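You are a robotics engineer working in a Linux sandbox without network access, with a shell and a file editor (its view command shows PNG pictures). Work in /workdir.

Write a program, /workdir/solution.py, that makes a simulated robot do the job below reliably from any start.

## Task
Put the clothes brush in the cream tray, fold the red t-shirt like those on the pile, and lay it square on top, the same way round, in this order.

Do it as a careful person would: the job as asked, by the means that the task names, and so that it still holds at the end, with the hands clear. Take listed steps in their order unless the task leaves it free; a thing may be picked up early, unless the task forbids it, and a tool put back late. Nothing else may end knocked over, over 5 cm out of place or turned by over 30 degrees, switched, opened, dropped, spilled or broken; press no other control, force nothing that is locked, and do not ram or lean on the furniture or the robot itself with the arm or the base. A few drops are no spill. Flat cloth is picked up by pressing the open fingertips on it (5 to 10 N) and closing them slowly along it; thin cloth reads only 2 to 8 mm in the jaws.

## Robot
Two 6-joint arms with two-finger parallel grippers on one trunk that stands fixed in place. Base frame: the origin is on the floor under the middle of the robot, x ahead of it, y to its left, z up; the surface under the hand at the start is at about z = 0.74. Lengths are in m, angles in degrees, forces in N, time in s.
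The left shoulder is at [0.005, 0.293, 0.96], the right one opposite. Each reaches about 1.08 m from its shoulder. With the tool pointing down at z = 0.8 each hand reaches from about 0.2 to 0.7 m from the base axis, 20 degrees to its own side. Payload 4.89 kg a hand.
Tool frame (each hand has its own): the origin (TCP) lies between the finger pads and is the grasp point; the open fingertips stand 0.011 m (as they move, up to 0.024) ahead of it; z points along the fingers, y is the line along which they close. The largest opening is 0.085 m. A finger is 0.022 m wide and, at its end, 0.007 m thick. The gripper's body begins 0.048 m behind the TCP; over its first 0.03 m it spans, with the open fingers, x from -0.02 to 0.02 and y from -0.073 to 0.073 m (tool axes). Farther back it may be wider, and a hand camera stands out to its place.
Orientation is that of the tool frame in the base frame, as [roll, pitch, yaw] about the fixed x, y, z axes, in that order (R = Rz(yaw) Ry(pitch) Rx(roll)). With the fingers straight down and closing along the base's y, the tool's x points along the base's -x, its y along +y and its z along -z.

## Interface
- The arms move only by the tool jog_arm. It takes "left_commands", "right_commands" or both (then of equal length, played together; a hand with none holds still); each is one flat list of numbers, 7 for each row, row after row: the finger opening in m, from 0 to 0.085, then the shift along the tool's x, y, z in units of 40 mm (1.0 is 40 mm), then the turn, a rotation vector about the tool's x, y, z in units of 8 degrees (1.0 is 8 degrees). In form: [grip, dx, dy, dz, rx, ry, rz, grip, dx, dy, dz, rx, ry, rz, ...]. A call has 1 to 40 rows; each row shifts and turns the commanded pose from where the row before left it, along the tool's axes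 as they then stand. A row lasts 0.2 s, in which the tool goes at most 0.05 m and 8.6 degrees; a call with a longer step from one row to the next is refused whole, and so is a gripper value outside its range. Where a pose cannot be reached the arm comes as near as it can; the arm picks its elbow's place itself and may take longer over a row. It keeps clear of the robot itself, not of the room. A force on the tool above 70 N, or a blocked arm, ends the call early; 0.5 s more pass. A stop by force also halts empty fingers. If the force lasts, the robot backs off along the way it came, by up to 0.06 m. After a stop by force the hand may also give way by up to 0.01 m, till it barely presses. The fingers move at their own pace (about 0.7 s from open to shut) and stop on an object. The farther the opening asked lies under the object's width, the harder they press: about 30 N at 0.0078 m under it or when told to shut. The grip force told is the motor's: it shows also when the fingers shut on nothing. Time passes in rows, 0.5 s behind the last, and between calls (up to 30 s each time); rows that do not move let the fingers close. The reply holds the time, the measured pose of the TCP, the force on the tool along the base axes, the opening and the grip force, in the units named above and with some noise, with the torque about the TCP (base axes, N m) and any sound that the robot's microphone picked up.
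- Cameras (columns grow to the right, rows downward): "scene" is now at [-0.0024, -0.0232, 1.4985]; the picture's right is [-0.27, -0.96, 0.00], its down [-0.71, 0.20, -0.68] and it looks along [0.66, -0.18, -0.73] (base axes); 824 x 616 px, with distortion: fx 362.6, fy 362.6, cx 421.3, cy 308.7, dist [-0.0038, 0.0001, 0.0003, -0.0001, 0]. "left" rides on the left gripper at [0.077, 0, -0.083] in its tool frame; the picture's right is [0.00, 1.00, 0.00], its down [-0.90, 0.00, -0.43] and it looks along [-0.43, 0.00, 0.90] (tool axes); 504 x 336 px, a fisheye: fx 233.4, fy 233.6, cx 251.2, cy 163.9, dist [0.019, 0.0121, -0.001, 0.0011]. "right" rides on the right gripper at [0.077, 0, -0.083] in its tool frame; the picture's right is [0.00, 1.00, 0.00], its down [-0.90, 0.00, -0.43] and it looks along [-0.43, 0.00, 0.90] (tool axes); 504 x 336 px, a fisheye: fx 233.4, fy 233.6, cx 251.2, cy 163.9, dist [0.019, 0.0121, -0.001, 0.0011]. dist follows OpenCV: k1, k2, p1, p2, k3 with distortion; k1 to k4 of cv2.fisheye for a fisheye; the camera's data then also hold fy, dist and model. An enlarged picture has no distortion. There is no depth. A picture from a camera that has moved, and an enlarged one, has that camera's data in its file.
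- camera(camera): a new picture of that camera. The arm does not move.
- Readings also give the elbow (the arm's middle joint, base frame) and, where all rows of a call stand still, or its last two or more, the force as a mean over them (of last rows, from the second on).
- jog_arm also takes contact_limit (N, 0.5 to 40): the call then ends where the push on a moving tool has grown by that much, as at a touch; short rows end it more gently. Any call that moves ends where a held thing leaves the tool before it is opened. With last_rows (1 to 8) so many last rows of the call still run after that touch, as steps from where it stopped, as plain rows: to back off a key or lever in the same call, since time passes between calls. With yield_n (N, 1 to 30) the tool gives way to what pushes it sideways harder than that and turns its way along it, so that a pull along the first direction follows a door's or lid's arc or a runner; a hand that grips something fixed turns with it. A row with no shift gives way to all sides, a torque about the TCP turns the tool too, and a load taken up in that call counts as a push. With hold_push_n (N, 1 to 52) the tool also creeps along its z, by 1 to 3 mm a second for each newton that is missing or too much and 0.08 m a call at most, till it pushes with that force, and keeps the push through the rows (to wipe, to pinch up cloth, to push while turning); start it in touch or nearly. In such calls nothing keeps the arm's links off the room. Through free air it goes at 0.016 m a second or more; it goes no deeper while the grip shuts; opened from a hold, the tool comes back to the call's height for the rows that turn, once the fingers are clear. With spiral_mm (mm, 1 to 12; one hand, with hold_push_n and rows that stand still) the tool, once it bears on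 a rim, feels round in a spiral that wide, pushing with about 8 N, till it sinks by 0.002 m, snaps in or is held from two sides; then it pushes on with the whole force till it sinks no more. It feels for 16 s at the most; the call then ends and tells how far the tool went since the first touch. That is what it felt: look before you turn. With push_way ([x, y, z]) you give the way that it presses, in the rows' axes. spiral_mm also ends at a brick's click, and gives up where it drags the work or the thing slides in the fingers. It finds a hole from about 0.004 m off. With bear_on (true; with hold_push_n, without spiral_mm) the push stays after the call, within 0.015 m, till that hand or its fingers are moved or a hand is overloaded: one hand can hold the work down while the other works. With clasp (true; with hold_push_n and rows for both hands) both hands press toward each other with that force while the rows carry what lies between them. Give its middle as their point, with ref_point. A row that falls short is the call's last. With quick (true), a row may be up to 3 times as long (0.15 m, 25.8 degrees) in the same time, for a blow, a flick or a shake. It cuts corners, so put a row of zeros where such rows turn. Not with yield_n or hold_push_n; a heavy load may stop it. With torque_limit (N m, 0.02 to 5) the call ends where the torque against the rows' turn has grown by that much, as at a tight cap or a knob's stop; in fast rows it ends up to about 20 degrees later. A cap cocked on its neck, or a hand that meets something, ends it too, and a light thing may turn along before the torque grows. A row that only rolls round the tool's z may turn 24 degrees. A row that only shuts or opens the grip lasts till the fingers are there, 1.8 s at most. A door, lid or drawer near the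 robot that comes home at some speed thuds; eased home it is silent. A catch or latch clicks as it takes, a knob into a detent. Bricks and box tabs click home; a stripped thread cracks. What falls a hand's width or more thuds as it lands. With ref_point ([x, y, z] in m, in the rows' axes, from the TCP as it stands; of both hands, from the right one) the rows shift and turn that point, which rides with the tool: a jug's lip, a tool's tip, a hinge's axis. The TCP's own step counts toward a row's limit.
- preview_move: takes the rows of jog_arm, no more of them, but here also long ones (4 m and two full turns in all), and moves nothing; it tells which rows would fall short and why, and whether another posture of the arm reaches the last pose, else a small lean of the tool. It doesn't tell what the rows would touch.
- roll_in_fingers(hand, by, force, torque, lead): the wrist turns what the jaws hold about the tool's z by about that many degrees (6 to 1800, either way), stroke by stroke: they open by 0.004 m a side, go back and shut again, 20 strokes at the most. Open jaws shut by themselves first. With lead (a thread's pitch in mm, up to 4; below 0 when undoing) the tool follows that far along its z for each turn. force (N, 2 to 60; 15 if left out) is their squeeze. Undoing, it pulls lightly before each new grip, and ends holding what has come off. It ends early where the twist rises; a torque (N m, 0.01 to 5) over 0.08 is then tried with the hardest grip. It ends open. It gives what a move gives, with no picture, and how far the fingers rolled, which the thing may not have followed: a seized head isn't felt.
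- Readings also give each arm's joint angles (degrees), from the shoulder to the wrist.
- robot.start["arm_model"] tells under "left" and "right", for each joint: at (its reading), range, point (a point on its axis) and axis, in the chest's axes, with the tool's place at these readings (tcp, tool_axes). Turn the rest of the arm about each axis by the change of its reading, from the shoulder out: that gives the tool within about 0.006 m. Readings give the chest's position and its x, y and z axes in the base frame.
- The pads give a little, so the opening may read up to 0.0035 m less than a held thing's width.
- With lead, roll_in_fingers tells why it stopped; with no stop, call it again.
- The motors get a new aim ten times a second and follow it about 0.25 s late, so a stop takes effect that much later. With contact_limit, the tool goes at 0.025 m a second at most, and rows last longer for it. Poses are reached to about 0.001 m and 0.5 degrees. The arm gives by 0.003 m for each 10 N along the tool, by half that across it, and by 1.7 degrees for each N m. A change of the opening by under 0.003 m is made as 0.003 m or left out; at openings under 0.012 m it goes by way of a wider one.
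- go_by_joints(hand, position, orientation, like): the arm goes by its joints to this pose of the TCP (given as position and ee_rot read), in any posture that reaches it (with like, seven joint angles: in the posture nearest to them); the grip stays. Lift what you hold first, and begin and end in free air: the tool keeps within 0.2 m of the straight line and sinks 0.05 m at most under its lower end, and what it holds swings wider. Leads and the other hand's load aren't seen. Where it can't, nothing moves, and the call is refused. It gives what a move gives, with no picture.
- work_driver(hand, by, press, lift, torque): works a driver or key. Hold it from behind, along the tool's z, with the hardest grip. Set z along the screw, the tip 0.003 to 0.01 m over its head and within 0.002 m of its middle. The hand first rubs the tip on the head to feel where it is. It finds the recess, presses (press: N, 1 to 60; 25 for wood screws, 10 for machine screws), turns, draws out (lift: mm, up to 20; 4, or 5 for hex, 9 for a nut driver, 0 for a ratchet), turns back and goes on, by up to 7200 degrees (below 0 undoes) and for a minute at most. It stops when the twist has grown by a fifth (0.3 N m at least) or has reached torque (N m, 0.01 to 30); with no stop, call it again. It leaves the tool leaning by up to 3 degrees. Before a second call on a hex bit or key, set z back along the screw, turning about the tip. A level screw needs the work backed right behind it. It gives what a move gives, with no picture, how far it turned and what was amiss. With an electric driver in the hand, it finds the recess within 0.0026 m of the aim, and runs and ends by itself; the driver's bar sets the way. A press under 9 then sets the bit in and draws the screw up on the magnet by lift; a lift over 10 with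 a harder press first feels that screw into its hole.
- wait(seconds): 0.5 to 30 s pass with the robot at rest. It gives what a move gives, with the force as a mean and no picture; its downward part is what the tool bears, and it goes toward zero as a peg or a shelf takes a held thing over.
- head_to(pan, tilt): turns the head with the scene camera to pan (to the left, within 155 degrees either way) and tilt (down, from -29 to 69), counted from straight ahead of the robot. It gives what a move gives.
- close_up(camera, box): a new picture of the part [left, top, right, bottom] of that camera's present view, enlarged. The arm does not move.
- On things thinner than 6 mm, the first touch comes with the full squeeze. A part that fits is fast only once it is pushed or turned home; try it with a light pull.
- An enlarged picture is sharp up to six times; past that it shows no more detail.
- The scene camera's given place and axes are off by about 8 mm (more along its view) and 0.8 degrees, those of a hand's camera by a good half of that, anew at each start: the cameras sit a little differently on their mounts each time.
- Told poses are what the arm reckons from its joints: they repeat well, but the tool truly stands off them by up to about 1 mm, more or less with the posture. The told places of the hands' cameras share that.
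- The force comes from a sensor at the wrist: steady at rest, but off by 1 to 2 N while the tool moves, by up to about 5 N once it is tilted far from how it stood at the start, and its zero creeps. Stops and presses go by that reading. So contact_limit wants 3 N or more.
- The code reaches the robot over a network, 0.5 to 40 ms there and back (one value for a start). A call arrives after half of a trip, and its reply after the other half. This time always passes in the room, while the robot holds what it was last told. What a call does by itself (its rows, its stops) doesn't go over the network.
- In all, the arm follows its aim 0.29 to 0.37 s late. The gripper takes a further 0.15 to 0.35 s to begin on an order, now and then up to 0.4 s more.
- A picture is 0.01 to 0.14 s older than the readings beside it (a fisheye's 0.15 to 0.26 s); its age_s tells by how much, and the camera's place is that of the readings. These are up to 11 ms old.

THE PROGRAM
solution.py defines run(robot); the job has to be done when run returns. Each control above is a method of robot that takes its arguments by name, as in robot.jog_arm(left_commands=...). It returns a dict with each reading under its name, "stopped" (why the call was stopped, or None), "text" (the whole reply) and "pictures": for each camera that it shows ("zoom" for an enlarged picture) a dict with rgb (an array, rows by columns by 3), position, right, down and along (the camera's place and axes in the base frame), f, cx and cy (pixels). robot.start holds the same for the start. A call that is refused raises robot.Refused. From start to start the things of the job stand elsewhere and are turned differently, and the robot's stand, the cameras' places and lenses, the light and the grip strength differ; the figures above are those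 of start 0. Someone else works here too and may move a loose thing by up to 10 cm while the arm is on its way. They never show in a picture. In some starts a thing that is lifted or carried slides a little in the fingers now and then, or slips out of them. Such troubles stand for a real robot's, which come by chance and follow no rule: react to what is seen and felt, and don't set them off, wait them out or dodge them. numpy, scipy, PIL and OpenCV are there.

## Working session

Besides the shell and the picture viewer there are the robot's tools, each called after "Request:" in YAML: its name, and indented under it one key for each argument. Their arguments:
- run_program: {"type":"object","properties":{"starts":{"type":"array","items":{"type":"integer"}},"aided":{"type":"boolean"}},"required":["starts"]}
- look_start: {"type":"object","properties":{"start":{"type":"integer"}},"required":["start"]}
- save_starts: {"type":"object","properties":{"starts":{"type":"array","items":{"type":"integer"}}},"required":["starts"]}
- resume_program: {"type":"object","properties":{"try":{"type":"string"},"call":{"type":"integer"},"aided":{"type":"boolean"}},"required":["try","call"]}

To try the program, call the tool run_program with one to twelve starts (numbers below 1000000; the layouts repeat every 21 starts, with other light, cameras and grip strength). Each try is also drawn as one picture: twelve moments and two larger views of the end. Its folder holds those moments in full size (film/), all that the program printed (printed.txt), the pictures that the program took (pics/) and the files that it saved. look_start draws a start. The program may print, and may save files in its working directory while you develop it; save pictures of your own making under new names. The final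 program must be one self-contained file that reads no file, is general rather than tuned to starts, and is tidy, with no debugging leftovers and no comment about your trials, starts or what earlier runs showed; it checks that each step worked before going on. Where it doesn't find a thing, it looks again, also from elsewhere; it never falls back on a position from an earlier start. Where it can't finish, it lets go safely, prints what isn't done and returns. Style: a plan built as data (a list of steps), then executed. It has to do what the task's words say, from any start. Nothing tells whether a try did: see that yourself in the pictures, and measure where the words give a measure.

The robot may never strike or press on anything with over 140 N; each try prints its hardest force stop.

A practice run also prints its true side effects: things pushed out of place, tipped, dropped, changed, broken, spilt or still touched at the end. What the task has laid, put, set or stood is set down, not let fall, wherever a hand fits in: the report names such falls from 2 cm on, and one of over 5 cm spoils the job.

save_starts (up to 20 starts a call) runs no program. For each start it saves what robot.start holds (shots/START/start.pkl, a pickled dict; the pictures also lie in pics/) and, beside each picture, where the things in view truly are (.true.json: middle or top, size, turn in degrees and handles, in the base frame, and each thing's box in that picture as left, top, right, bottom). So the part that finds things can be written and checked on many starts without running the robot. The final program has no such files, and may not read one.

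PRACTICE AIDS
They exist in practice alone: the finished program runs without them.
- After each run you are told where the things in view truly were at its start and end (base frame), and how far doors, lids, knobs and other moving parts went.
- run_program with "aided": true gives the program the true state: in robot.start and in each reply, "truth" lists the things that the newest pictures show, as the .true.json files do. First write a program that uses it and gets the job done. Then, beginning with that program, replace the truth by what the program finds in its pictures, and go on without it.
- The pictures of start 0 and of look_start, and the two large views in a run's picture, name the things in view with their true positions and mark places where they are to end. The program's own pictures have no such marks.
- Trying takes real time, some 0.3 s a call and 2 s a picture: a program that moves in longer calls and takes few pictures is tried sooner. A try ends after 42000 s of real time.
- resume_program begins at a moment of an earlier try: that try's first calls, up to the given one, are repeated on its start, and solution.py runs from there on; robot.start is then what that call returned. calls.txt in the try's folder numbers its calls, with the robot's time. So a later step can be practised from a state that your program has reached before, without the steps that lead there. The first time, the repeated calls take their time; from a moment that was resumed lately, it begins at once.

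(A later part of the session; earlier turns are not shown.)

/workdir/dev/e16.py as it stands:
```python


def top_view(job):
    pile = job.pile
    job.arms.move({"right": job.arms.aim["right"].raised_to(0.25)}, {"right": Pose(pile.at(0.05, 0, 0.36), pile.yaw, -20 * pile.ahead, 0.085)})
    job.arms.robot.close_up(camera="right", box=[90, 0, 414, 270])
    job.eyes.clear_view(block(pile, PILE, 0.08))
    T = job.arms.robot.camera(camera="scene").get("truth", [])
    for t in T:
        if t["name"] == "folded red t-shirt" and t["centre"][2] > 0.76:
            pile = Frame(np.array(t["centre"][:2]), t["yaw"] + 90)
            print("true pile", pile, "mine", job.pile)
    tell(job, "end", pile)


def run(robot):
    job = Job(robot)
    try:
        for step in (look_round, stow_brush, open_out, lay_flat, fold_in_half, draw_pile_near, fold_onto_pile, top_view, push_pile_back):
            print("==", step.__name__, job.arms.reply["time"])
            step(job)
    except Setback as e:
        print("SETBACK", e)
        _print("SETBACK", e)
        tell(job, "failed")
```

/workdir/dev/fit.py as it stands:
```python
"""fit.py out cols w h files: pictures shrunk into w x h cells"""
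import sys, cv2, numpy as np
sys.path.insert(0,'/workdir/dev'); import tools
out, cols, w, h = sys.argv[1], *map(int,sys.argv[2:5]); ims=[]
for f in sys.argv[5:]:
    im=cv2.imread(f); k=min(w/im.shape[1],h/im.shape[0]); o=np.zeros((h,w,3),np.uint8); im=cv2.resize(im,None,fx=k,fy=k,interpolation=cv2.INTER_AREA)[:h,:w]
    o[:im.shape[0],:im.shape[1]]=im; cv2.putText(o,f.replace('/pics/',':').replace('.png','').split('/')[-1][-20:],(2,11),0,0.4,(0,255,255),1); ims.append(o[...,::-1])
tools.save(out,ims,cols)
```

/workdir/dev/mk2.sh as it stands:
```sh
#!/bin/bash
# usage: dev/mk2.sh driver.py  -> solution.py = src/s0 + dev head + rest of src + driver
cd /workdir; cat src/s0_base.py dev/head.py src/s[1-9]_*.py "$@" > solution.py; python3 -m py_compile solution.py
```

```bash
cd /workdir && cat src/s5_job.py
```

```text
# ---------------------------------------------------------------- what the steps share

class Job:
    """The robot, and what it has seen of the table and the things on it."""

    def __init__(self, robot):
        self.arms = Arms(robot)
        self.eyes = Eyes(robot, self.arms)
        self.table = self.tray = self.pile = self.pile_home = None
        self.pile_top = PILE[2]

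    def views(self, near):
        """Pictures for a search: round a place, of the whole table, of each part of it, and from the hands."""
        if near is not None:
            yield self.eyes.clear_view(above(Frame(near, self.table.yaw).box((0.55, 0.55)), 0.02)), near
        for ahead, left, size in ((-0.1, 0, (0.6, 1.3)), (0, 0.4, (0.8, 0.7)), (0, -0.4, (0.8, 0.7)), (0, 0, (0.8, 0.7))):
            yield self.eyes.clear_view(above(self.table.moved(ahead, left).box(size), 0.02)), None
        for hand in HANDS:
            self.arms.move({hand: Pose(self.table.at(-0.05, 0.25 * SIDE[hand], 0.4), self.table.yaw, UPRIGHT, 0.085)})
            yield self.eyes.from_hand(hand), None

    def seek(self, name, finder, near=None, **details):
        for picture, place in self.views(near):
            found = finder(picture, self.table, place, **details)
            if found is not None:
                return found
        raise Setback(f"the {name} is nowhere to be seen")

    def see_pile(self):
        self.pile = self.seek("pile", find_pile, self.pile and self.pile.origin, top=self.pile_top)
        return self.pile

    def see_table(self, picture):
        table = self.table = find_table(picture)
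        self.arms.walls = [(table.world([TABLE[0] / 2 - 0.01, 0]), -table.ahead), (table.world([0, -TABLE[1] / 2 - 0.03]), table.left)]

    def shirt_in(self, picture, middle, half=0.6):
        return Silhouette(picture, middle, picture.cover([block(self.pile, PILE, 0.018)]), half=half, table=self.table)

    def see_shirt(self):
        """The shirt's silhouette, wherever it lies beside the pile."""
        def finder(picture, table, near):
            shirt = self.shirt_in(picture, table.origin, 0.85)
            return shirt if shirt.area > 0.015 else None

        return self.seek("red t-shirt", finder)

    def view_shirt(self, frame, size, hands=HANDS):
        """A clear picture of this part of the table, and the shirt's silhouette in it."""
        picture = self.eyes.clear_view(above(frame.box(size), 0.0), hands)
        return picture, self.shirt_in(picture, frame.origin, max(size) * 0.7)

    def room_at(self, xy, shirt):
        """The distance from each place to the nearest thing or edge of the table."""
        return np.min([-shirt.depth(xy), self.pile.beyond(xy, PILE), self.tray.beyond(xy, TRAY), -self.table.beyond(xy, TABLE)], 0)

    def places(self, cell):
        ahead, left = np.meshgrid(*(np.arange(-size / 2, size / 2, cell) for size in TABLE))
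        return self.table.world(np.stack([ahead.ravel(), left.ravel()], 1))

    def best_site(self, outline, stops, heading, turn, pile_offset=0.0):
        """The frame in which a cloth of this outline lies clear, and each (hand, ahead, left, height) is in reach."""
        xy, outline, best = self.places(0.015), subdivided(np.asarray(outline, float), 0.04), (np.inf, None)
        patch = Patch(self.table.origin, 1.6, 0.005)
        costs = (3000 * np.maximum(0.03 - self.tray.moved(0, 0.5).beyond(patch.xy, (TRAY[0], TRAY[1] + 1)), 0),
                 1500 * np.maximum(0.03 - self.pile.moved(0, -0.5).beyond(patch.xy, (PILE[0], PILE[1] + 1)), 0),
                 100 * np.maximum(PILE[1] / 2 + pile_offset - self.pile.local(patch.xy)[..., 1], 0),
                 1500 * np.maximum(0.03 + self.table.beyond(patch.xy, TABLE), 0))
        for yaw in heading + np.arange(-turn, turn + 1, 5):
            turned = Frame(np.zeros(2), yaw)
            cells = tuple(((xy[:, None] + turned.world(outline) - patch.corner) / patch.cell).round().astype(int).T)
            cost = 0.3 * abs(yaw - heading) + sum(c[cells].max(0) for c in costs)
            for hand, ahead, left, height in stops:
                place = xy + turned.world([ahead, left])
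                reach = norm(above(place, height) - ARM_BASE[hand])
                cost += 60 * np.maximum(reach - 0.8, 0) + 1500 * np.maximum(reach - 1.01, 0) + 1e4 * np.maximum(reach - 1.05, 0)
                cost += 300 * np.maximum(0.52 - norm(place), 0) + 600 * np.maximum(0.36 - norm(place - ARM_BASE[hand][:2]), 0)
            if cost.min() < best[0]:
                best = (cost.min(), Frame(xy[np.argmin(cost)], yaw))
        print("   site %.0f" % best[0], best[1])  # DEV
        return best[1]


# ---------------------------------------------------------------- looking round

def showing_options(job, hand, shirt, distance, used):
    """Poses that show a fingertip to the scene camera against the bare table, about so far from the robot."""
    eye, backdrop = job.eyes.wide.position, job.places(0.05)
    backdrop = above(backdrop[job.room_at(backdrop, shirt) > 0.09], 0.0)
    low, high = (backdrop + (eye - backdrop) * height / (eye[2] - TABLE_Z) for height in (0.08, 0.2))
    pos = np.vstack([low[job.room_at(low[:, :2], shirt) > 0.09], high])
    sight = angle_of(pos - eye)
    steepness = np.degrees(np.arctan2(eye[2] - pos[:, 2], norm((pos - eye)[:, :2])))
    tilt = -np.clip(steepness - 35, 0, 30)[:, None] * unit(sight)
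    yaw = bearing(hand, pos) + wrap(sight + 90 - bearing(hand, pos), 180)
    postures = arm_posture(hand, pos, yaw, tilt)[1]
    hidden = [share_hidden(eye, p[None] - 0.02 * UP, balls[None], slice(-14))[0] for p, balls in zip(pos, postures)]
    cost = 150 * abs(norm(pos[:, :2]) - distance) + abs(sight - job.table.yaw - SIDE[hand] * 25) + 300 * np.array(hidden)
    return Options(pos, yaw, tilt, cost + 200 * (pos[:, 2] - TABLE_Z) + sum(300 * np.maximum(0.25 - norm(pos - p), 0) for p in used))


def fit_mount(sightings):
    """The camera's turn and shift that best explain where the fingertips showed; a sighting at odds with the rest is left out."""
    def misfit(mount):
        seen = [(Picture(data, mount).pixels(end) - pixel) / data["f"] / 0.0015 for data, end, pixel in sightings]
        return np.concatenate([*seen, mount / [0.012, 0.012, 0.012, 0.008, 0.008, 0.012]])

    fit = least_squares(misfit, np.zeros(6))
    if fit.cost < 12:
        return fit.cost, fit.x, sightings
    fewer = (fit_mount(sightings[:k] + sightings[k + 1:]) for k in range(len(sightings)))
    return min(fewer, key=lambda result: result[0] - 12 * len(result[2]))


def calibrate(job, shirt):
    """Find how the scene camera sits on its mount, by looking at the fingertips in several places."""
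    arms, eyes, sightings = job.arms, job.eyes, []
    for distance in (0.5, 0.95, 0.7, 0.85):
        used = [end for _, end, _ in sightings]
        poses = arms.choose({h: showing_options(job, h, shirt, distance, used) for h in HANDS}, {h: Pose(grip=0.0) for h in HANDS})
        high = {h: pose.raised_to(0.24) for h, pose in poses.items()}
        arms.move(high, poses)
        for hand in HANDS:
            pose = arms.measured(hand)
            picture = eyes.close_up(pose.pos + 0.09 * np.vstack([np.eye(3), -np.eye(3)]) - 0.03 * UP)
            end, pixel = find_fingertip(picture, pose)
            if pixel is not None:
                sightings.append((picture.data, end, pixel))
        arms.move(high)
        _, mount, sightings = fit_mount(sightings)
        if len(sightings) >= 4:
            break
    eyes.mount = mount
    print("mount", eyes.mount.round(4).tolist(), len(sightings), "%.1f" % _)  # DEV


def look_round(job):
    eyes = job.eyes
    first = eyes.wide
    job.see_table(first)
    eyes.turn_to(job.table.at(-0.05, 0.05, 0.1))
    job.tray = job.seek("tray", find_tray)
    job.see_pile()
    calibrate(job, job.see_shirt())
    job.see_table(Picture(first.data, eyes.mount, first.arm_balls))
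    job.tray = job.seek("tray", find_tray, job.tray.origin)
    job.see_pile()


# ---------------------------------------------------------------- the brush

def brush_in(job, picture, near):
    """The brush's frame and the height of its top: on the pile, else in the tray or on the table."""
    for top in (PILE[2] + BRUSH[2], BRUSH[2]):
        brush = find_brush(picture, job.table, top, near)
        if brush is not None and (top == BRUSH[2] or job.pile.beyond(brush.origin, PILE) < 0):
            return brush, top + 0.004 * (job.tray.beyond(brush.origin, TRAY) < 0)
    return None


def carrying_poses(arms, hand, source, target):
    """The cheapest way to hold the brush at both (frame, top): its cost, and the two poses."""
    flip, turn, lean = (a.ravel() for a in np.meshgrid([-180.0, 0, 180], [-180.0, 0, 180], np.arange(-40.0, 41, 5)))
    first = source[0].yaw + flip
    second = first + wrap(target[0].yaw - first, 180) + turn
    cost, poses = 0.5 * abs(lean) + 0.2 * abs(second - first) + 0.05 * abs(first - bearing(hand, source[0].origin)), []
    for (frame, top), yaw in ((source, first), (target, second)):
        poses.append(Pose(above(frame.origin, top - 0.002), yaw, lean[:, None] * unit(yaw)))
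        cost = cost + arm_posture(hand, poses[-1].pos + 0.04 * UP, *poses[-1][1:3])[0] + arms.room_cost(arm_posture(hand, *poses[-1][:3])[1])
    k = np.argmin(cost)
    return cost[k], [Pose(p.pos, p.yaw[k], p.tilt[k]) for p in poses]


def grip_brush(job, hand, source, target, shirt):
    """Look at the brush from close by, and shut the fingers on it."""
    arms, eyes, (brush, top) = job.arms, job.eyes, source
    on_shirt = shirt.depth(brush.origin[None])[0] > -0.03 and job.pile.beyond(brush.origin, PILE) > 0
    take = carrying_poses(arms, hand, source, target)[1][0]
    view = take.shifted(-(0.2 if on_shirt else 0.09) * take.along / -take.along[2])._replace(grip=0.08)
    arms.go({hand: view.raised_to(0.24)}, {hand: view})
    picture = eyes.from_hand(hand)
    seen = find_brush(picture, job.table, top, brush.origin)
    if seen is None:
        return
    if on_shirt:
        eyes_at = np.array([eyes.wide.position, picture.position])
        rays = above([brush.origin, seen.origin], top) - eyes_at
        point = eyes_at[1] + rays[1] * np.linalg.lstsq(rays.T * [1, -1], eyes_at[1] - eyes_at[0], rcond=None)[0][1]
        seen, top = Frame(point[:2], seen.yaw), float(np.clip(point[2] - TABLE_Z, top, 0.18))
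    take = carrying_poses(arms, hand, (seen, top), target)[1][0]
    if abs(job.tray.beyond(seen.world([(0, s) for s in np.linspace(-0.05, 0.05, 21)]), TRAY)).min() < 0.008:
        take = take.raised_to(TRAY[2] + 0.002 + finger_reach(BRUSH[1]))
    print("grip", hand, seen, "top %.3f" % top, take.pos, on_shirt)  # DEV
    arms.go({hand: take.shifted(0.04 * UP)})
    if not arms.move({hand: take, "exact": True}, contact_limit=10):
        arms.move({hand: arms.aim[hand].shifted(0.004 * UP), "exact": True})
    arms.move({hand: Pose(grip=0.02), "exact": True})


def carry_brush(job, hand, source, target, shirt):
    """Take the brush from one (frame, top) to the other. Gives up, with an empty hand, if it loses it."""
    arms, eyes, in_tray = job.arms, job.eyes, target[0] is job.tray
    grip_brush(job, hand, source, target, shirt)
    take = arms.aim[hand]
    turns = wrap(target[0].yaw - take.yaw, 180) + np.array([-180.0, 0, 180])
    options = Options(above(np.tile(target[0].origin, (3, 1)), target[1]), take.yaw + turns,
                      norm(take.tilt) * unit(angle_of(take.tilt) + turns), 0.2 * abs(turns))
    put = arms.choose({hand: options}, arms.aim)[hand]

    def holding():
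        return 0.025 < arms.opening(hand) < 0.06

    def travel(goal):
        start = arms.aim[hand]
        way = [start.towards(goal, share) for share in np.linspace(0, 1, 2 + int(norm(goal.pos - start.pos) / 0.045))]
        xy = np.array([pose.pos[:2] for pose in way])
        heights = np.max([np.interp(-shirt.depth(xy), [0.07, 0.2], [0.22, 0.085]), np.interp(job.pile.beyond(xy, PILE), [0.07, 0.12], [0.1, 0.085])], 0)
        return arms.move(*({hand: pose._replace(pos=above(p, z))} for pose, p, z in zip(way, xy, heights))) and holding()

    arrived = holding() and travel(put)
    for _ in range(3):
        if not (arrived and in_tray and tray_has_moved(eyes.close_up(block(job.tray, TRAY, 0.14)), job.table, job.tray, arms.aim[hand])):
            break
        arrived = travel(put.shifted(np.append(0.22 * SIDE[hand] * job.table.left, 0)))
        job.tray = find_tray(eyes.close_up(block(job.tray, TRAY, 0.14)), job.table, job.tray.origin) or job.tray
        turn = wrap(job.tray.yaw - put.yaw, 180)
        put = Pose(above(job.tray.origin, target[1]), put.yaw + turn, norm(put.tilt) * unit(angle_of(put.tilt) + turn))
        arrived = arrived and travel(put)
    if arrived:
        arms.move({hand: put.shifted(0.03 * UP), "exact": True}, step=0.025)
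    if holding():
        arms.move({hand: Pose(above(arms.aim[hand].pos, 0.02)), "exact": True}, step=0.005, contact_limit=3)
    print("brush", hand, arms.opening(hand), arms.aim[hand], str(arms.reply["stopped"])[:60])  # DEV
    arms.move({hand: Pose(grip=0.056), "exact": True}, {hand: Pose(arms.aim[hand].pos + 0.06 * UP), "exact": True})


def stow_brush(job):
    """Bring the brush to the tray; by way of the table if neither hand reaches both."""
    near = job.pile.origin
    for _ in range(9):
        brush, top = job.seek("brush", lambda picture, table, place: brush_in(job, picture, place), near)
        job.tray = job.seek("tray", find_tray, job.tray.origin, others=[block(brush, BRUSH, 0.003)])
        if job.tray.beyond(brush.box(BRUSH), TRAY).max() < -0.002:
            return
        shirt = job.see_shirt()
        source, target = (brush, top), (job.tray, BRUSH[2] + 0.004)
        costs = {h: carrying_poses(job.arms, h, source, target)[0] for h in HANDS}
        if min(costs.values()) > 80:
            xy = job.places(0.02)
            reach = np.max([norm(xy - ARM_BASE[h][:2]) for h in HANDS], 0)
            spot = xy[np.argmin(np.maximum(reach, 0.8) + 0.05 * norm(xy - job.tray.origin) + 5 * np.maximum(0.1 - job.room_at(xy, shirt), 0))]
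            target = (Frame(spot, angle_of(spot * [1, 0.5])), BRUSH[2])
            costs = {h: carrying_poses(job.arms, h, source, target)[0] for h in HANDS}
        carry_brush(job, min(costs, key=costs.get), source, target, shirt)
        near = target[0].origin
    raise Setback("the brush does not come to lie in the tray")


# ---------------------------------------------------------------- the pile

def slide_pile(job, offset):
    """Push the pile sideways till it stands so far to the left of where it belongs."""
    arms = job.arms
    for _ in range(4):
        pile = job.see_pile()
        job.pile_home = job.pile_home or pile
        drift, way = pile.local(job.pile_home.world([0, offset]))
        if abs(way) < 0.015:
            return
        push, goal = np.sign(way) * pile.left, pile.moved(np.clip(drift, -0.2 * abs(way), 0.2 * abs(way)), way)
        start, end = pile.origin - push * (PILE[1] / 2 + 0.04), goal.origin - push * PILE[1] / 2
        yaw, lean, cant = (a.ravel() for a in np.meshgrid(pile.yaw + np.array([-90.0, 90]), np.arange(0.0, 41, 5), np.arange(-12.0, 21, 4)))
        tilt = lean[:, None] * push + cant[:, None] * pile.ahead
        poses, cost = [touching(Pose(None, yaw, tilt), xy, 0.005, 0.07) for xy in (start, end)], {}
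        for hand in HANDS:
            postures = [arm_posture(hand, *pose[:3]) for pose in poses]
            cost[hand] = abs(lean - 30) + 3 * abs(cant) + 0.05 * abs(yaw - arms.aim[hand].yaw) + sum(s + arms.room_cost(b) for s, b in postures)
        hand = min(cost, key=lambda h: cost[h].min())
        k = np.argmin(cost[hand])
        start, end = (Pose(pose.pos[k], yaw[k], tilt[k], pose.grip) for pose in poses)
        print("push", hand, "%.3f" % way, yaw[k], lean[k], "cost %.0f" % cost[hand][k])  # DEV
        arms.move({hand: start.raised_to(0.2)}, {hand: start.shifted(0.04 * UP)}, {hand: start, "exact": True, "step": 0.02},
                  {hand: end, "exact": True, "step": 0.02})
        clear = arms.aim[hand].shifted(np.append(-0.025 * push, 0.004))
        arms.move({hand: clear, "exact": True}, {hand: clear.raised_to(0.2)})
        job.pile = goal
    raise Setback("the pile does not slide to its place")
```

```bash
cd /workdir && cat src/s6_fold.py
```

```text
# ---------------------------------------------------------------- the shirt

HALF_LINE = 0.31
SIDE_SPOT = 0.218

# The hands' ways, as (ahead, height, lean), for laying the halved shirt, and for tucking its sides under on the pile.
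HALVING_WAY = [(0.46, 0.43, 0), (0.28, 0.28, 10), (0.12, 0.14, 25), (0.02, 0.035, 38)]
TUCKING_WAY = [(0.2, 0.52, 0), (-0.01, 0.39, -20), (-0.16, 0.335, -30), (-0.16, 0.16, -30), (-0.05, 0.16, -30),
               (0.02, 0.10, -35), (0.08, 0.055, -45), (0.143, 0.036, -50)]


def laying_way(length):
    """The hands' way, as (ahead, height) from where the cloth's end is to lie, for laying it out away from the robot."""
    return [(-0.1, length + 0.04), (0.1, length - 0.06), (0.27, length - 0.22), (length, 0.04)]


def both_hands(width, way):
    return [(h, ahead, SIDE[h] * width / 2, height) for h in HANDS for ahead, height, *_ in way]


def take_up(job):
    """Get hold of the shirt with the right hand: by the top of its heap, else by a near corner."""
    arms, eye = job.arms, job.eyes.wide.position
    for height in (0.11, 0.07, 0, 0, 0):
        shirt = job.see_shirt()
        middle = shirt.points.mean(0)
        if height and shirt.area < 0.1:
            middle += (eye[:2] - middle) * 0.028 / (eye[2] - TABLE_Z)
            grab = Pose(above(middle, height), bearing("right", middle), UPRIGHT, 0.06)
            arms.go({"right": grab.raised_to(0.22)}, {"right": grab}, {"right": Pose(grip=0.0), "exact": True})
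        else:
            picture, shirt = job.view_shirt(Frame(middle, job.table.yaw), (0.8, 0.9))
            side = 1 if len(find_print(picture, shirt)) > 100 else -1
            pinch(arms, {"right": find_tip(shirt, middle + 0.5 * unit(job.table.yaw + 45 * side))})
        arms.holding = {"right"}
        arms.move({"right": arms.aim["right"].raised_to(0.3)})
        if has_cloth(arms, "right"):
            return
        let_go(arms, ["right"], 0.06)
    raise Setback("the hand does not get hold of the shirt")


def watching_options(xy, heading):
    """Poses from which a hand's camera looks nearly level, and about this way, at the space over a place."""
    turn, distance, lean = (a.ravel() for a in np.meshgrid(np.arange(-90.0, 91, 10), [0.28, 0.36], [40.0, 50]))
    way = unit(heading + turn)
    return Options(above(xy[:2] - distance[:, None] * way, 0.22), heading + turn, lean[:, None] * way, 0.5 * abs(turn) - 100 * distance - 0.3 * lean)


def catch_lowest_end(job, hand):
    """Let the shirt hang from this hand, trail its lowest end on the table and pinch that with the other."""
    arms, other = job.arms, OTHER[hand]
    site = job.best_site([(-0.07, 0.1), (0.28, 0.1), (0.28, -0.1), (-0.07, -0.1)],
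                         [(hand, -0.06, 0, 0.84), (hand, 0.31, 0, 0.6), (other, 0, 0, 0)], job.table.yaw + SIDE[hand] * 60, 40)
    top = Pose(site.at(-0.06, 0, 0.85), bearing(hand, site.origin), UPRIGHT)
    carry(arms, {hand: arms.aim[hand].towards(top, 0.3).raised_to(0.5)}, {hand: top})
    arms.go({other: arms.aim[other].raised_to(0.25)}, arms.choose({other: watching_options(top.pos, job.table.yaw + SIDE[hand] * 110)}, arms.aim))
    picture = job.eyes.from_hand(other)
    length = min(hang_length(picture, top.pos, picture.cover([block(job.pile, PILE, 0.018)])), 0.81)
    carry(arms, {hand: top._replace(pos=site.at(-0.06, 0, length + 0.04))},
          {hand: top._replace(pos=site.at(0.31, 0, max(length - 0.17, 0.15))), "step": 0.04})
    tell(job, "hang %.3f" % length)  # DEV
    for _ in range(3):
        shirt = job.view_shirt(site.moved(0.03, 0), (0.36, 0.4), [other])[1]
        pinch(arms, {other: find_tip(shirt, site.world([0.4, 0]), site.local(shirt.points)[:, 0] < 0.17)}, thickness=0.003)
        arms.move({other: arms.aim[other].raised_to(0.08)})
        if has_cloth(arms, other):
            return length
        arms.holding.remove(other)
    raise Setback("the hand does not get hold of the shirt's end")


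def hand_over(arms, hand):
    """This hand lets go, once the other has lifted its end."""
    giver, taker = arms.aim[hand], arms.aim[OTHER[hand]]
    apart = np.append(unit(angle_of(taker.pos - giver.pos)), 0)
    carry(arms, {hand: Pose(above(giver.pos, 0.4), tilt=UPRIGHT), OTHER[hand]: Pose(above(giver.pos + 0.33 * apart, 0.42), tilt=UPRIGHT)})
    let_go(arms, [hand], 0.07)


def lay_out(job, hold, site, length):
    """Lay the hanging cloth on the site, as far out as the hands reach, and let go. Gives the line at which it ends."""
    way = laying_way(length)
    end = length
    while max(norm(pose.pos - ARM_BASE[h]) for h, pose in hold.at(site, end, 0.04).items()) > 1.04 and end > 0.3:
        end -= 0.01
    hold.lay(site, way[:-1] + [(end, min(0.05 + 0.5 * (length - end), 0.1)), (end, 0.04)], 0.045, 0.04)
    return site.moved(end, 0)


def open_out(job):
    """Pass the shirt from hand to hand by its lowest end till they hold opposite corners, and lay it out so."""
    arms, hand = job.arms, "right"
    take_up(job)
    for passes in range(1, 5):
        length = catch_lowest_end(job, hand)
        if length > 0.74 - 0.02 * passes or passes == 4:
            break
        hand_over(arms, hand)
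        hand = OTHER[hand]
    site = job.best_site([(0.46, 0.39), (0.2, 0.33), (0, 0.15), (0, -0.15), (0.2, -0.28), (0.46, -0.39)],
                         both_hands(0.74, laying_way(0.46)[::3]), job.table.yaw / 2, 40)
    hold = Hold(arms)
    hold.straighten_hands()
    hold.width = min(length - 0.1, 0.6)
    carry(arms, hold.at(site, -0.05, 0.54))
    hold.tauten(0.85, 3)
    hold.width -= 0.012
    width = hold.width
    tell(job, "diag hold")  # DEV
    line = lay_out(job, hold, site, 0.46)
    shirt = job.view_shirt(site.moved(0.24, 0), (0.66, 0.95))[1]
    tell(job, "diag laid")  # DEV
    job.sleeves = find_sleeves(shirt, line, width)
    print("sleeves", job.sleeves)  # DEV


def lay_flat(job):
    """Hang the shirt by its sleeves and lay it flat, face up and with the hem toward the robot."""
    arms, length = job.arms, SLEEVE_SPOTS[0, 0] - 0.01
    site = job.best_site(np.clip(SHIRT, [0, -0.31], [0.56, 0.31]),
                         both_hands(0.5, [laying_way(length)[1], (0.49, 0.05)]) + both_hands(2 * SIDE_SPOT, [(HALF_LINE + 0.1, 0)]), job.table.yaw / 2, 40)
    pinch(arms, job.sleeves, thickness=0.003)
    hold = Hold(arms)
    lift = hold.at(hold.frame, 0, 0.2)
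    hold.straighten_hands()
    hold.width = min(hold.width, 0.46)
    carry(arms, lift, hold.at(site, 0.1, 0.55), hold.at(site, -0.1, length + 0.07))
    hold.tauten(0.75, 3)
    tell(job, "sleeve hold")  # DEV
    lay_out(job, hold, site, length)
    picture, shirt = job.view_shirt(site.moved(0.3, 0), (0.8, 0.8))
    tell(job, "flat laid")  # DEV
    job.shirt, sides = square_up(shirt, site, np.linspace(0.05, HALF_LINE, 6))
    letters = job.shirt.local(find_print(picture, shirt))
    print("print", len(letters), len(letters) and np.percentile(letters, [1, 50, 99], axis=0).T.tolist())  # DEV
    if len(letters) < 40:
        raise Setback("the shirt lies face down")
    if not 0.42 < sides.sum(0)[-1] < 0.52:
        raise Setback("the shirt does not lie flat")
    job.half_widths = dict(zip(HANDS, sides[:, -1]))


def pile_offset(job):
    """How far the pile has to stand to the left of its place for the left hand to reach over it."""
    for offset in np.arange(0, 0.4, 0.01):
        if max(norm(job.pile_home.at(-0.155, left + offset, PILE[2] + height) - ARM_BASE["left"]) for left, height, _ in TUCKING_WAY) < 1.035:
            break
    return offset


def fold_in_half(job):
    """Lift the shirt by both sides at half its length, and lay it down with the chest on top."""
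    arms, flat = job.arms, job.shirt
    job.pile_home = job.pile_home or job.pile
    site = job.best_site([(0, 0.24), (0.12, 0.3), (0.3, 0.3), (0.37, 0.08), (0.37, -0.08), (0.3, -0.29), (0.12, -0.29), (0, -0.24)],
                         both_hands(2 * SIDE_SPOT, HALVING_WAY[::3]) + [("left", 0.03, 0.143, 0), ("right", 0.33, 0.143, 0)],
                         job.table.yaw / 2, 20 + abs(job.table.yaw) // 5 * 5, pile_offset(job))
    pinch(arms, {h: (flat.world([HALF_LINE, SIDE[h] * (job.half_widths[h] - 0.022)]), flat.yaw + 90) for h in HANDS}, firmness=3)
    hold = Hold(arms)
    hold.width += 0.025
    carry(arms, hold.at(hold.frame, 0, 0.15), hold.at(site, *HALVING_WAY[0]), step=0.04)
    hold.tauten(hold.width + 0.05, 5)
    tell(job, "half hold w %.3f T %.1f" % (hold.width, hold.tension()))  # DEV
    hold.lay(site, HALVING_WAY[1:], 0.028, 0.03)
    job.shirt = site
    job.length = see_halved(job)


def see_halved(job):
    """Measure the halved shirt anew; gives its length from the fold to the collar."""
    picture, shirt = job.view_shirt(job.shirt.moved(0.18, 0), (0.55, 0.75))
    frame, sides = square_up(shirt, job.shirt, [0.025, 0.04, 0.055])
    letters = frame.local(find_print(picture, shirt))
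    print("print", len(letters), len(letters) and np.percentile(letters, [1, 50, 99], axis=0).T.tolist())  # DEV
    if len(letters) < 100:
        raise Setback("the halved shirt does not show its print")
    job.shirt = frame = frame.moved(0, np.percentile(letters[:, 1], [2, 98]).mean())
    top = shirt.extent(frame.world([(0, s) for s in np.linspace(0.2, -0.2, 17)]), frame.ahead)
    print("top", top[::2].tolist()), tell(job, "halved", frame)  # DEV
    return top[4:-4].max()


def draw_pile_near(job):
    slide_pile(job, pile_offset(job))


def fold_onto_pile(job):
    """Lift the halved shirt along its left fold line, and lay it on the pile so that both sides come to lie under it."""
    arms = job.arms
    length = job.length
    stations = {"left": 0.025, "right": min(length - 0.055, 0.652 - length)}
    pinch(arms, {h: (job.shirt.world([stations[h], PILE[1] / 2]), job.shirt.yaw) for h in HANDS}, thickness=0.004, firmness=3)
    hold = Hold(arms)
    carry(arms, hold.at(hold.frame, 0, 0.1))
    hold.tauten(hold.width + 0.03, 5)
    carry(arms, *(hold.at(hold.frame, *stop) for stop in [(-0.09, 0.3), (-0.2, 0.5), (-0.22, 0.57)]), step=0.04)
    tell(job, "side hold w %.3f T %.1f" % (hold.width, hold.tension()), job.shirt)  # DEV
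    site = job.pile.moved(np.mean(list(stations.values())) - length / 2, 0, 90)
    way = [(ahead, PILE[2] + height, lean) for ahead, height, lean in TUCKING_WAY]
    carry(arms, *(hold.at(site, *stop) for stop in way), step=0.03)  # DEV
    arms.robot.close_up(camera="left", box=[0, 0, 360, 336]), arms.robot.camera(camera="right"), tell(job, "first", job.pile)  # DEV
    carry(arms, *(hold.at(site, a, z + 0.04, n) for a, z, n in [(0.05, 0.17, -30), (-0.05, 0.28, -30), (-0.03, 0.45, -20), (0.05, 0.53, 0)]), step=0.045)  # DEV
    hold.lay(site, way, 0.03, 0.025)
    job.pile_top = PILE[2] + 0.024


def push_pile_back(job):
    slide_pile(job, 0.0)
```

```bash
cd /workdir && sh dev/mk2.sh dev/e16.py && ls runs | tail -5 && nproc && free -g && df -h /workdir | tail -1
```

```text
021_start19
021_start2
021_start8
022_start2
023_start2
2
               total        used        free      shared  buff/cache   available
Mem:               3           0           3           0           0           3
Swap:              0           0           0
/dev/vda        252G  3.1G   79G   4% /
```

Request:
run_program:
  starts: [8,13,3,4,5,6]
  aided: true

```text
start 8: the program ran to its end; ended at 73 s after 58 calls; force stops 0; side effects: staff tee is still touched; picture: runs/024_start8/film.png
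truly, at the start (base frame, m): clothes brush middle [0.658, -0.372, 0.794], turned -76.0 degrees; staff tray top [0.553, 0.391, 0.744], turned -86.0 degrees; red t-shirt middle [0.704, 0.03, 0.781], its own corners (two of the hem, then the upper outer ends) [[0.578, 0.097, 0.742], [0.707, 0.048, 0.741], [0.606, -0.031, 0.743], [0.649, 0.12, 0.741]], the middle of its top edge [0.841, -0.003, 0.749], 13% lying open; folded red t-shirt middle [0.702, -0.436, 0.769], turned -87.0 degrees; folded red t-shirt middle [0.72, -0.444, 0.749], turned -89.0 degrees; cream tray middle [0.553, 0.391, 0.751], turned -86.0 degrees
truly, at the end (base frame, m): clothes brush middle [0.556, 0.394, 0.759], turned -87.0 degrees; staff tray top [0.553, 0.391, 0.744], turned -86.0 degrees; red t-shirt middle [0.549, 0.103, 1.356], its own corners (two of the hem, then the upper outer ends) [[0.458, 0.048, 1.255], [0.552, 0.106, 1.365], [0.535, 0.087, 1.208], [0.506, 0.154, 1.106]], the middle of its top edge [0.646, 0.022, 1.194], 9% lying open; cream tray middle [0.553, 0.391, 0.751], turned -86.0 degrees
SETBACK no shirt is seen to hang from the hand

start 13: the program ran to its end; ended at 76 s after 60 calls; force stops 0; side effects: staff tee is still touched; picture: runs/024_start13/film.png
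truly, at the start (base frame, m): clothes brush middle [0.743, -0.393, 0.794], turned -95.0 degrees; staff tray top [0.651, 0.353, 0.744], turned -91.0 degrees; red t-shirt middle [0.703, -0.018, 0.781], its own corners (two of the hem, then the upper outer ends) [[0.576, 0.047, 0.742], [0.706, 0.001, 0.741], [0.606, -0.08, 0.743], [0.647, 0.071, 0.741]], the middle of its top edge [0.84, -0.049, 0.749], 13% lying open; cream tray middle [0.651, 0.353, 0.751], turned -91.0 degrees
truly, at the end (base frame, m): clothes brush middle [0.654, 0.352, 0.759], turned -90.0 degrees; staff tray top [0.651, 0.353, 0.744], turned -91.0 degrees; red t-shirt middle [0.638, 0.115, 1.363], its own corners (two of the hem, then the upper outer ends) [[0.533, 0.075, 1.26], [0.638, 0.143, 1.376], [0.624, 0.128, 1.215], [0.623, 0.18, 1.11]], the middle of its top edge [0.679, 0.005, 1.199], 9% lying open; cream tray middle [0.651, 0.353, 0.751], turned -91.0 degrees
SETBACK no shirt is seen to hang from the hand

start 3: the program ran to its end; ended at 67 s after 48 calls; force stops 0; side effects: staff tee is still touched; picture: runs/024_start3/film.png
truly, at the start (base frame, m): clothes brush middle [0.614, -0.428, 0.794], turned -87.0 degrees; staff tray top [0.578, 0.265, 0.744], turned -92.0 degrees; red t-shirt middle [0.72, -0.159, 0.781], its own corners (two of the hem, then the upper outer ends) [[0.579, -0.14, 0.742], [0.717, -0.141, 0.741], [0.649, -0.25, 0.743], [0.638, -0.094, 0.741]], the middle of its top edge [0.86, -0.144, 0.749], 13% lying open; folded red t-shirt middle [0.646, -0.5, 0.769], turned -98.0 degrees; cream tray middle [0.578, 0.265, 0.751], turned -92.0 degrees; folded red t-shirt middle [0.661, -0.514, 0.749], turned -100.0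 degrees
truly, at the end (base frame, m): clothes brush middle [0.574, 0.268, 0.759], turned -91.0 degrees; staff tray top [0.578, 0.265, 0.744], turned -92.0 degrees; red t-shirt middle [0.564, 0.059, 1.341], its own corners (two of the hem, then the upper outer ends) [[0.507, -0.021, 1.234], [0.578, 0.067, 1.38], [0.558, 0.046, 1.21], [0.5, 0.074, 1.07]], the middle of its top edge [0.67, 0.007, 1.169], 9% lying open; cream tray middle [0.578, 0.265, 0.751], turned -92.0 degrees; ceramic stone middle [0.767, 0.732, 0.748], turned -97.0 degrees
SETBACK no shirt is seen to hang from the hand

start 4: the program ran to its end; ended at 78 s after 54 calls; force stops 0; side effects: staff tee is still touched; picture: runs/024_start4/film.png
truly, at the start (base frame, m): clothes brush middle [0.791, -0.489, 0.794], turned -80.0 degrees; staff tray top [0.623, 0.334, 0.744], turned -85.0 degrees; red t-shirt middle [0.784, -0.099, 0.781], its own corners (two of the hem, then the upper outer ends) [[0.641, -0.106, 0.742], [0.777, -0.082, 0.741], [0.73, -0.202, 0.743], [0.691, -0.049, 0.741]], the middle of its top edge [0.919, -0.059, 0.749], 13% lying open; cream tray middle [0.623, 0.334, 0.751], turned -85.0 degrees
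truly, at the end (base frame, m): clothes brush middle [0.633, 0.336, 0.759], turned -85.0 degrees; staff tray top [0.623, 0.334, 0.744], turned -85.0 degrees; red t-shirt middle [0.636, 0.016, 1.341], its own corners (two of the hem, then the upper outer ends) [[0.596, -0.067, 1.239], [0.648, 0.023, 1.389], [0.639, -0.005, 1.214], [0.566, 0.017, 1.062]], the middle of its top edge [0.747, -0.017, 1.167], 9% lying open; cream tray middle [0.623, 0.334, 0.751], turned -85.0 degrees
SETBACK no shirt is seen to hang from the hand

start 5: the program ran to its end; ended at 108 s after 76 calls; force stops 0; side effects: staff tee is still touched; picture: runs/024_start5/film.png
truly, at the start (base frame, m): clothes brush middle [0.608, -0.27, 0.794], turned -90.0 degrees; staff tray top [0.552, 0.564, 0.744], turned -91.0 degrees; red t-shirt middle [0.681, 0.138, 0.781], its own corners (two of the hem, then the upper outer ends) [[0.538, 0.15, 0.742], [0.677, 0.156, 0.741], [0.614, 0.044, 0.743], [0.595, 0.2, 0.741]], the middle of its top edge [0.819, 0.161, 0.749], 13% lying open; cream tray middle [0.552, 0.564, 0.751], turned -91.0 degrees; folded red t-shirt middle [0.635, -0.343, 0.769], turned -101.0 degrees; folded red t-shirt middle [0.649, -0.353, 0.749], turned -104.0 degrees
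truly, at the end (base frame, m): clothes brush middle [0.554, 0.568, 0.759], turned -90.0 degrees; staff tray top [0.552, 0.564, 0.744], turned -91.0 degrees; red t-shirt middle [0.526, 0.228, 1.36], its own corners (two of the hem, then the upper outer ends) [[0.446, 0.166, 1.255], [0.537, 0.249, 1.38], [0.515, 0.216, 1.217], [0.474, 0.262, 1.101]], the middle of its top edge [0.637, 0.171, 1.2], 8% lying open; cream tray middle [0.552, 0.564, 0.751], turned -91.0 degrees
SETBACK no shirt is seen to hang from the hand

start 6: the program ran to its end; ended at 99 s after 74 calls; force stops 0; side effects: staff tee is still touched; picture: runs/024_start6/film.png
truly, at the start (base frame, m): clothes brush middle [0.698, -0.329, 0.794], turned -87.0 degrees; staff tray top [0.748, 0.369, 0.744], turned -96.0 degrees; red t-shirt middle [0.818, 0.013, 0.781], its own corners (two of the hem, then the upper outer ends) [[0.721, 0.118, 0.742], [0.827, 0.029, 0.741], [0.705, -0.012, 0.743], [0.796, 0.116, 0.741]], the middle of its top edge [0.936, -0.064, 0.749], 13% lying open; cream tray middle [0.748, 0.369, 0.751], turned -96.0 degrees; folded red t-shirt middle [0.728, -0.401, 0.769], turned -98.0 degrees; folded red t-shirt middle [0.744, -0.414, 0.749], turned -101.0 degrees
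truly, at the end (base frame, m): clothes brush middle [0.755, 0.372, 0.759], turned -96.0 degrees; staff tray top [0.748, 0.369, 0.744], turned -96.0 degrees; red t-shirt middle [0.695, 0.114, 1.374], its own corners (two of the hem, then the upper outer ends) [[0.597, 0.095, 1.254], [0.706, 0.107, 1.392], [0.682, 0.066, 1.253], [0.687, 0.177, 1.118]], the middle of its top edge [0.747, 0.017, 1.214], 9% lying open; cream tray middle [0.748, 0.369, 0.751], turned -96.0 degrees
SETBACK no shirt is seen to hang from the hand
```

```bash
cd /workdir && ls runs/024_start8/pics | tail -8 && python3 dev/fit.py /tmp/m.png 3 400 280 $(for s in 8 13 3; do ls runs/024_start$s/pics/*left.png | tail -1; done) $(for s in 8 13 3; do ls runs/024_start$s/pics/*scene.png | tail -1; done); tail -3 runs/024_start8/log.txt
```

```text
058_scene.json
058_scene.png
059_zoom.json
059_zoom.png
066_left.json
066_left.png
067_scene.json
067_scene.png
SETBACK no shirt is seen to hang from the hand
failed t 73.0 real 274 | l [0.626, 0.421, 0.961] y-106 t[-14.0, -48.0] F[2.3, -2.6, 3.5] o0.0 g15.5 | r [0.526, 0.074, 1.59] y42 t[32.0, 56.0] F[-3.7, 0.2, -0.6] o0.0055 g17.9
     truth [[0.458, 0.049, 1.255], [0.552, 0.105, 1.365], [0.535, 0.087, 1.208], [0.506, 0.155, 1.106], [0.646, 0.022, 1.194]] 0.09 1.609 
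```

View /tmp/m.png

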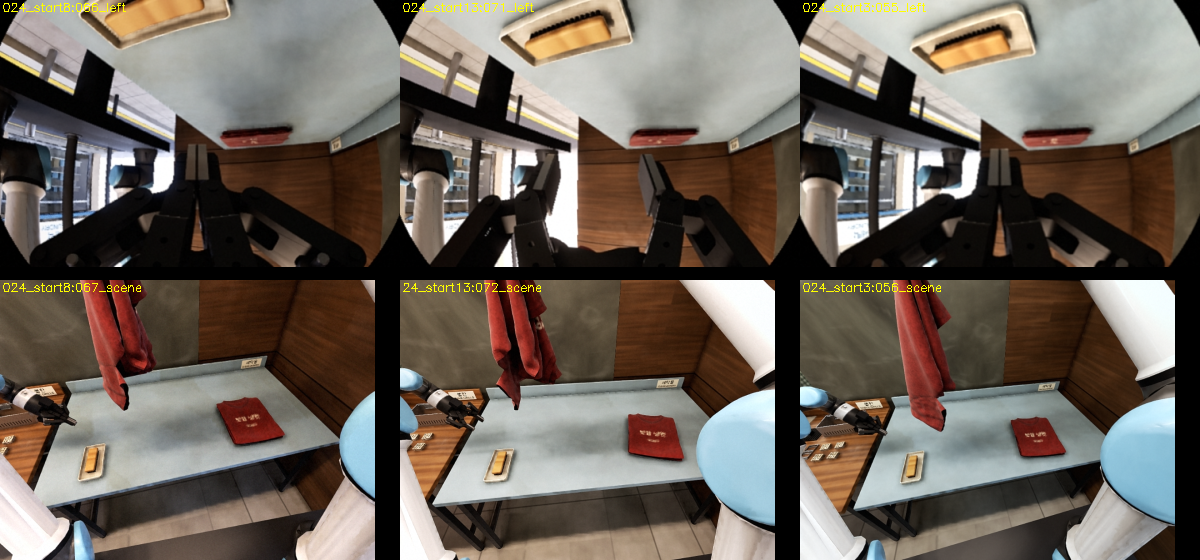

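```bash
cd /workdir && cat dev/sub.py && cat dev/sites.py | head -80
```

```text
def sub(path, a, b):
    path='/workdir/'+path
    s=open(path).read(); assert s.count(a)==1, (path, a, s.count(a)); open(path,'w').write(s.replace(a,b))
"""Dry run of the cloth stages with ideal perception; draws the sites."""
import sys, os, json, runpy, numpy as np, cv2
sys.path.insert(0,'/workdir/dev'); os.chdir('/tmp')
import fake2
G={}; exec(open('/workdir/solution.py').read(),G)
globals().update({k:G[k] for k in ('Frame','unit','HANDS','PILE','TRAY','TABLE','SIDE')})
Ls=json.load(open('/workdir/dev/layouts.json')); ims=[]
for i in sys.argv[1:]:
    L=Ls[i]; open('log.txt','w').close()
    r=fake2.Fake(int(i)); job=G['Job'](r); job.passes=2
    job.see_table(job.eyes.wide)
    job.tray=Frame(np.array(L['tray'][:2]),L['a']); job.pile=job.pile_home=Frame(np.array(L['pile']),L['pile_yaw'])
    im=np.full((200,310,3),255,np.uint8)
    def draw(P,c):
        q=job.table.local(P); cv2.polylines(im,[np.int32(np.c_[155-q[:,1]*200,85-q[:,0]*200])],True,c,1,cv2.LINE_AA)
    draw(job.table.box(TABLE),(0,0,0)); draw(job.tray.box(TRAY),(0,150,150)); draw(job.pile.box(PILE),(0,0,200))
    sites=[]; cols=[(200,200,200),(200,200,200),(0,180,0),(255,0,0),(200,0,200)]
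    bs=job.best_site
    def best(outline,*a):
        s=bs(outline,*a); draw(s.world(outline),cols[len(sites)]); sites.append(s); return s
    job.best_site=best
    class S: points=np.zeros((1,2))
    G['tell']=lambda job,tag='',f=None: G['print']('--',tag,job.arms.reply['time'])
    G['hang_length']=lambda *a:[0.6,0.78][len(sites)-1]
    job.shirt_in=lambda *a:S
    def take(job):
        p=G['truth'](r.start,'red t-shirt')['centre']; job.arms.move({'right':G['Pose']([p[0],p[1],1.04],20.,np.zeros(2),0.)}); job.arms.holding={'right'}
    G['take_up']=take
    G['find_tip']=lambda *a:(sites[-1].origin,sites[-1].yaw)
    G['find_sleeves']=lambda s,line,w:{'left':(line.world([-.12,.35]),line.yaw-75),'right':(line.world([-.44,0]),line.yaw)}
    G['square_up']=lambda s,f,st:(f,np.full((2,len(st)),.24))
    G['find_print']=lambda *a:job.shirt.world(np.zeros((200,2)))
    S.extent=staticmethod(lambda *a:np.full(17,.363))
    def taut(self,most,f):
        self.width=0.75 if most>0.8 else 0.5 if most>0.7 else most-0.02
    G['Hold'].tauten=taut
    job.seek=lambda *a,**k:job.pile
    try:
        for st in ('open_out','lay_flat','fold_in_half','draw_pile_near','fold_onto_pile'): G[st](job)
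        draw(job.pile.box(PILE),(0,100,255)); G['push_pile_back'](job)
    finally:
        T=open('log.txt').read().split('\n')
        out=[]; n={}
        for l in T:
            if '!!' in l: k=l.split()[1]; n[k]=n.get(k,0)+1
            elif l.startswith('--') or l.startswith('push') or 'site' in l:
                if n: out.append('!!'+str(n)); n={}
                out.append(' '.join(l.split()[:2]) if 'site' in l else l.split()[1] if l.startswith('--') else l)
        print(i,'t',round(r.t),'|'.join(out),n)
        open('log%s.txt'%i,'w').write('\n'.join(T))
    cv2.putText(im,i,(270,25),0,0.6,(0,0,0),1); ims.append(im[...,::-1])
import tools; tools.save('/tmp/m.png',ims,4)
```

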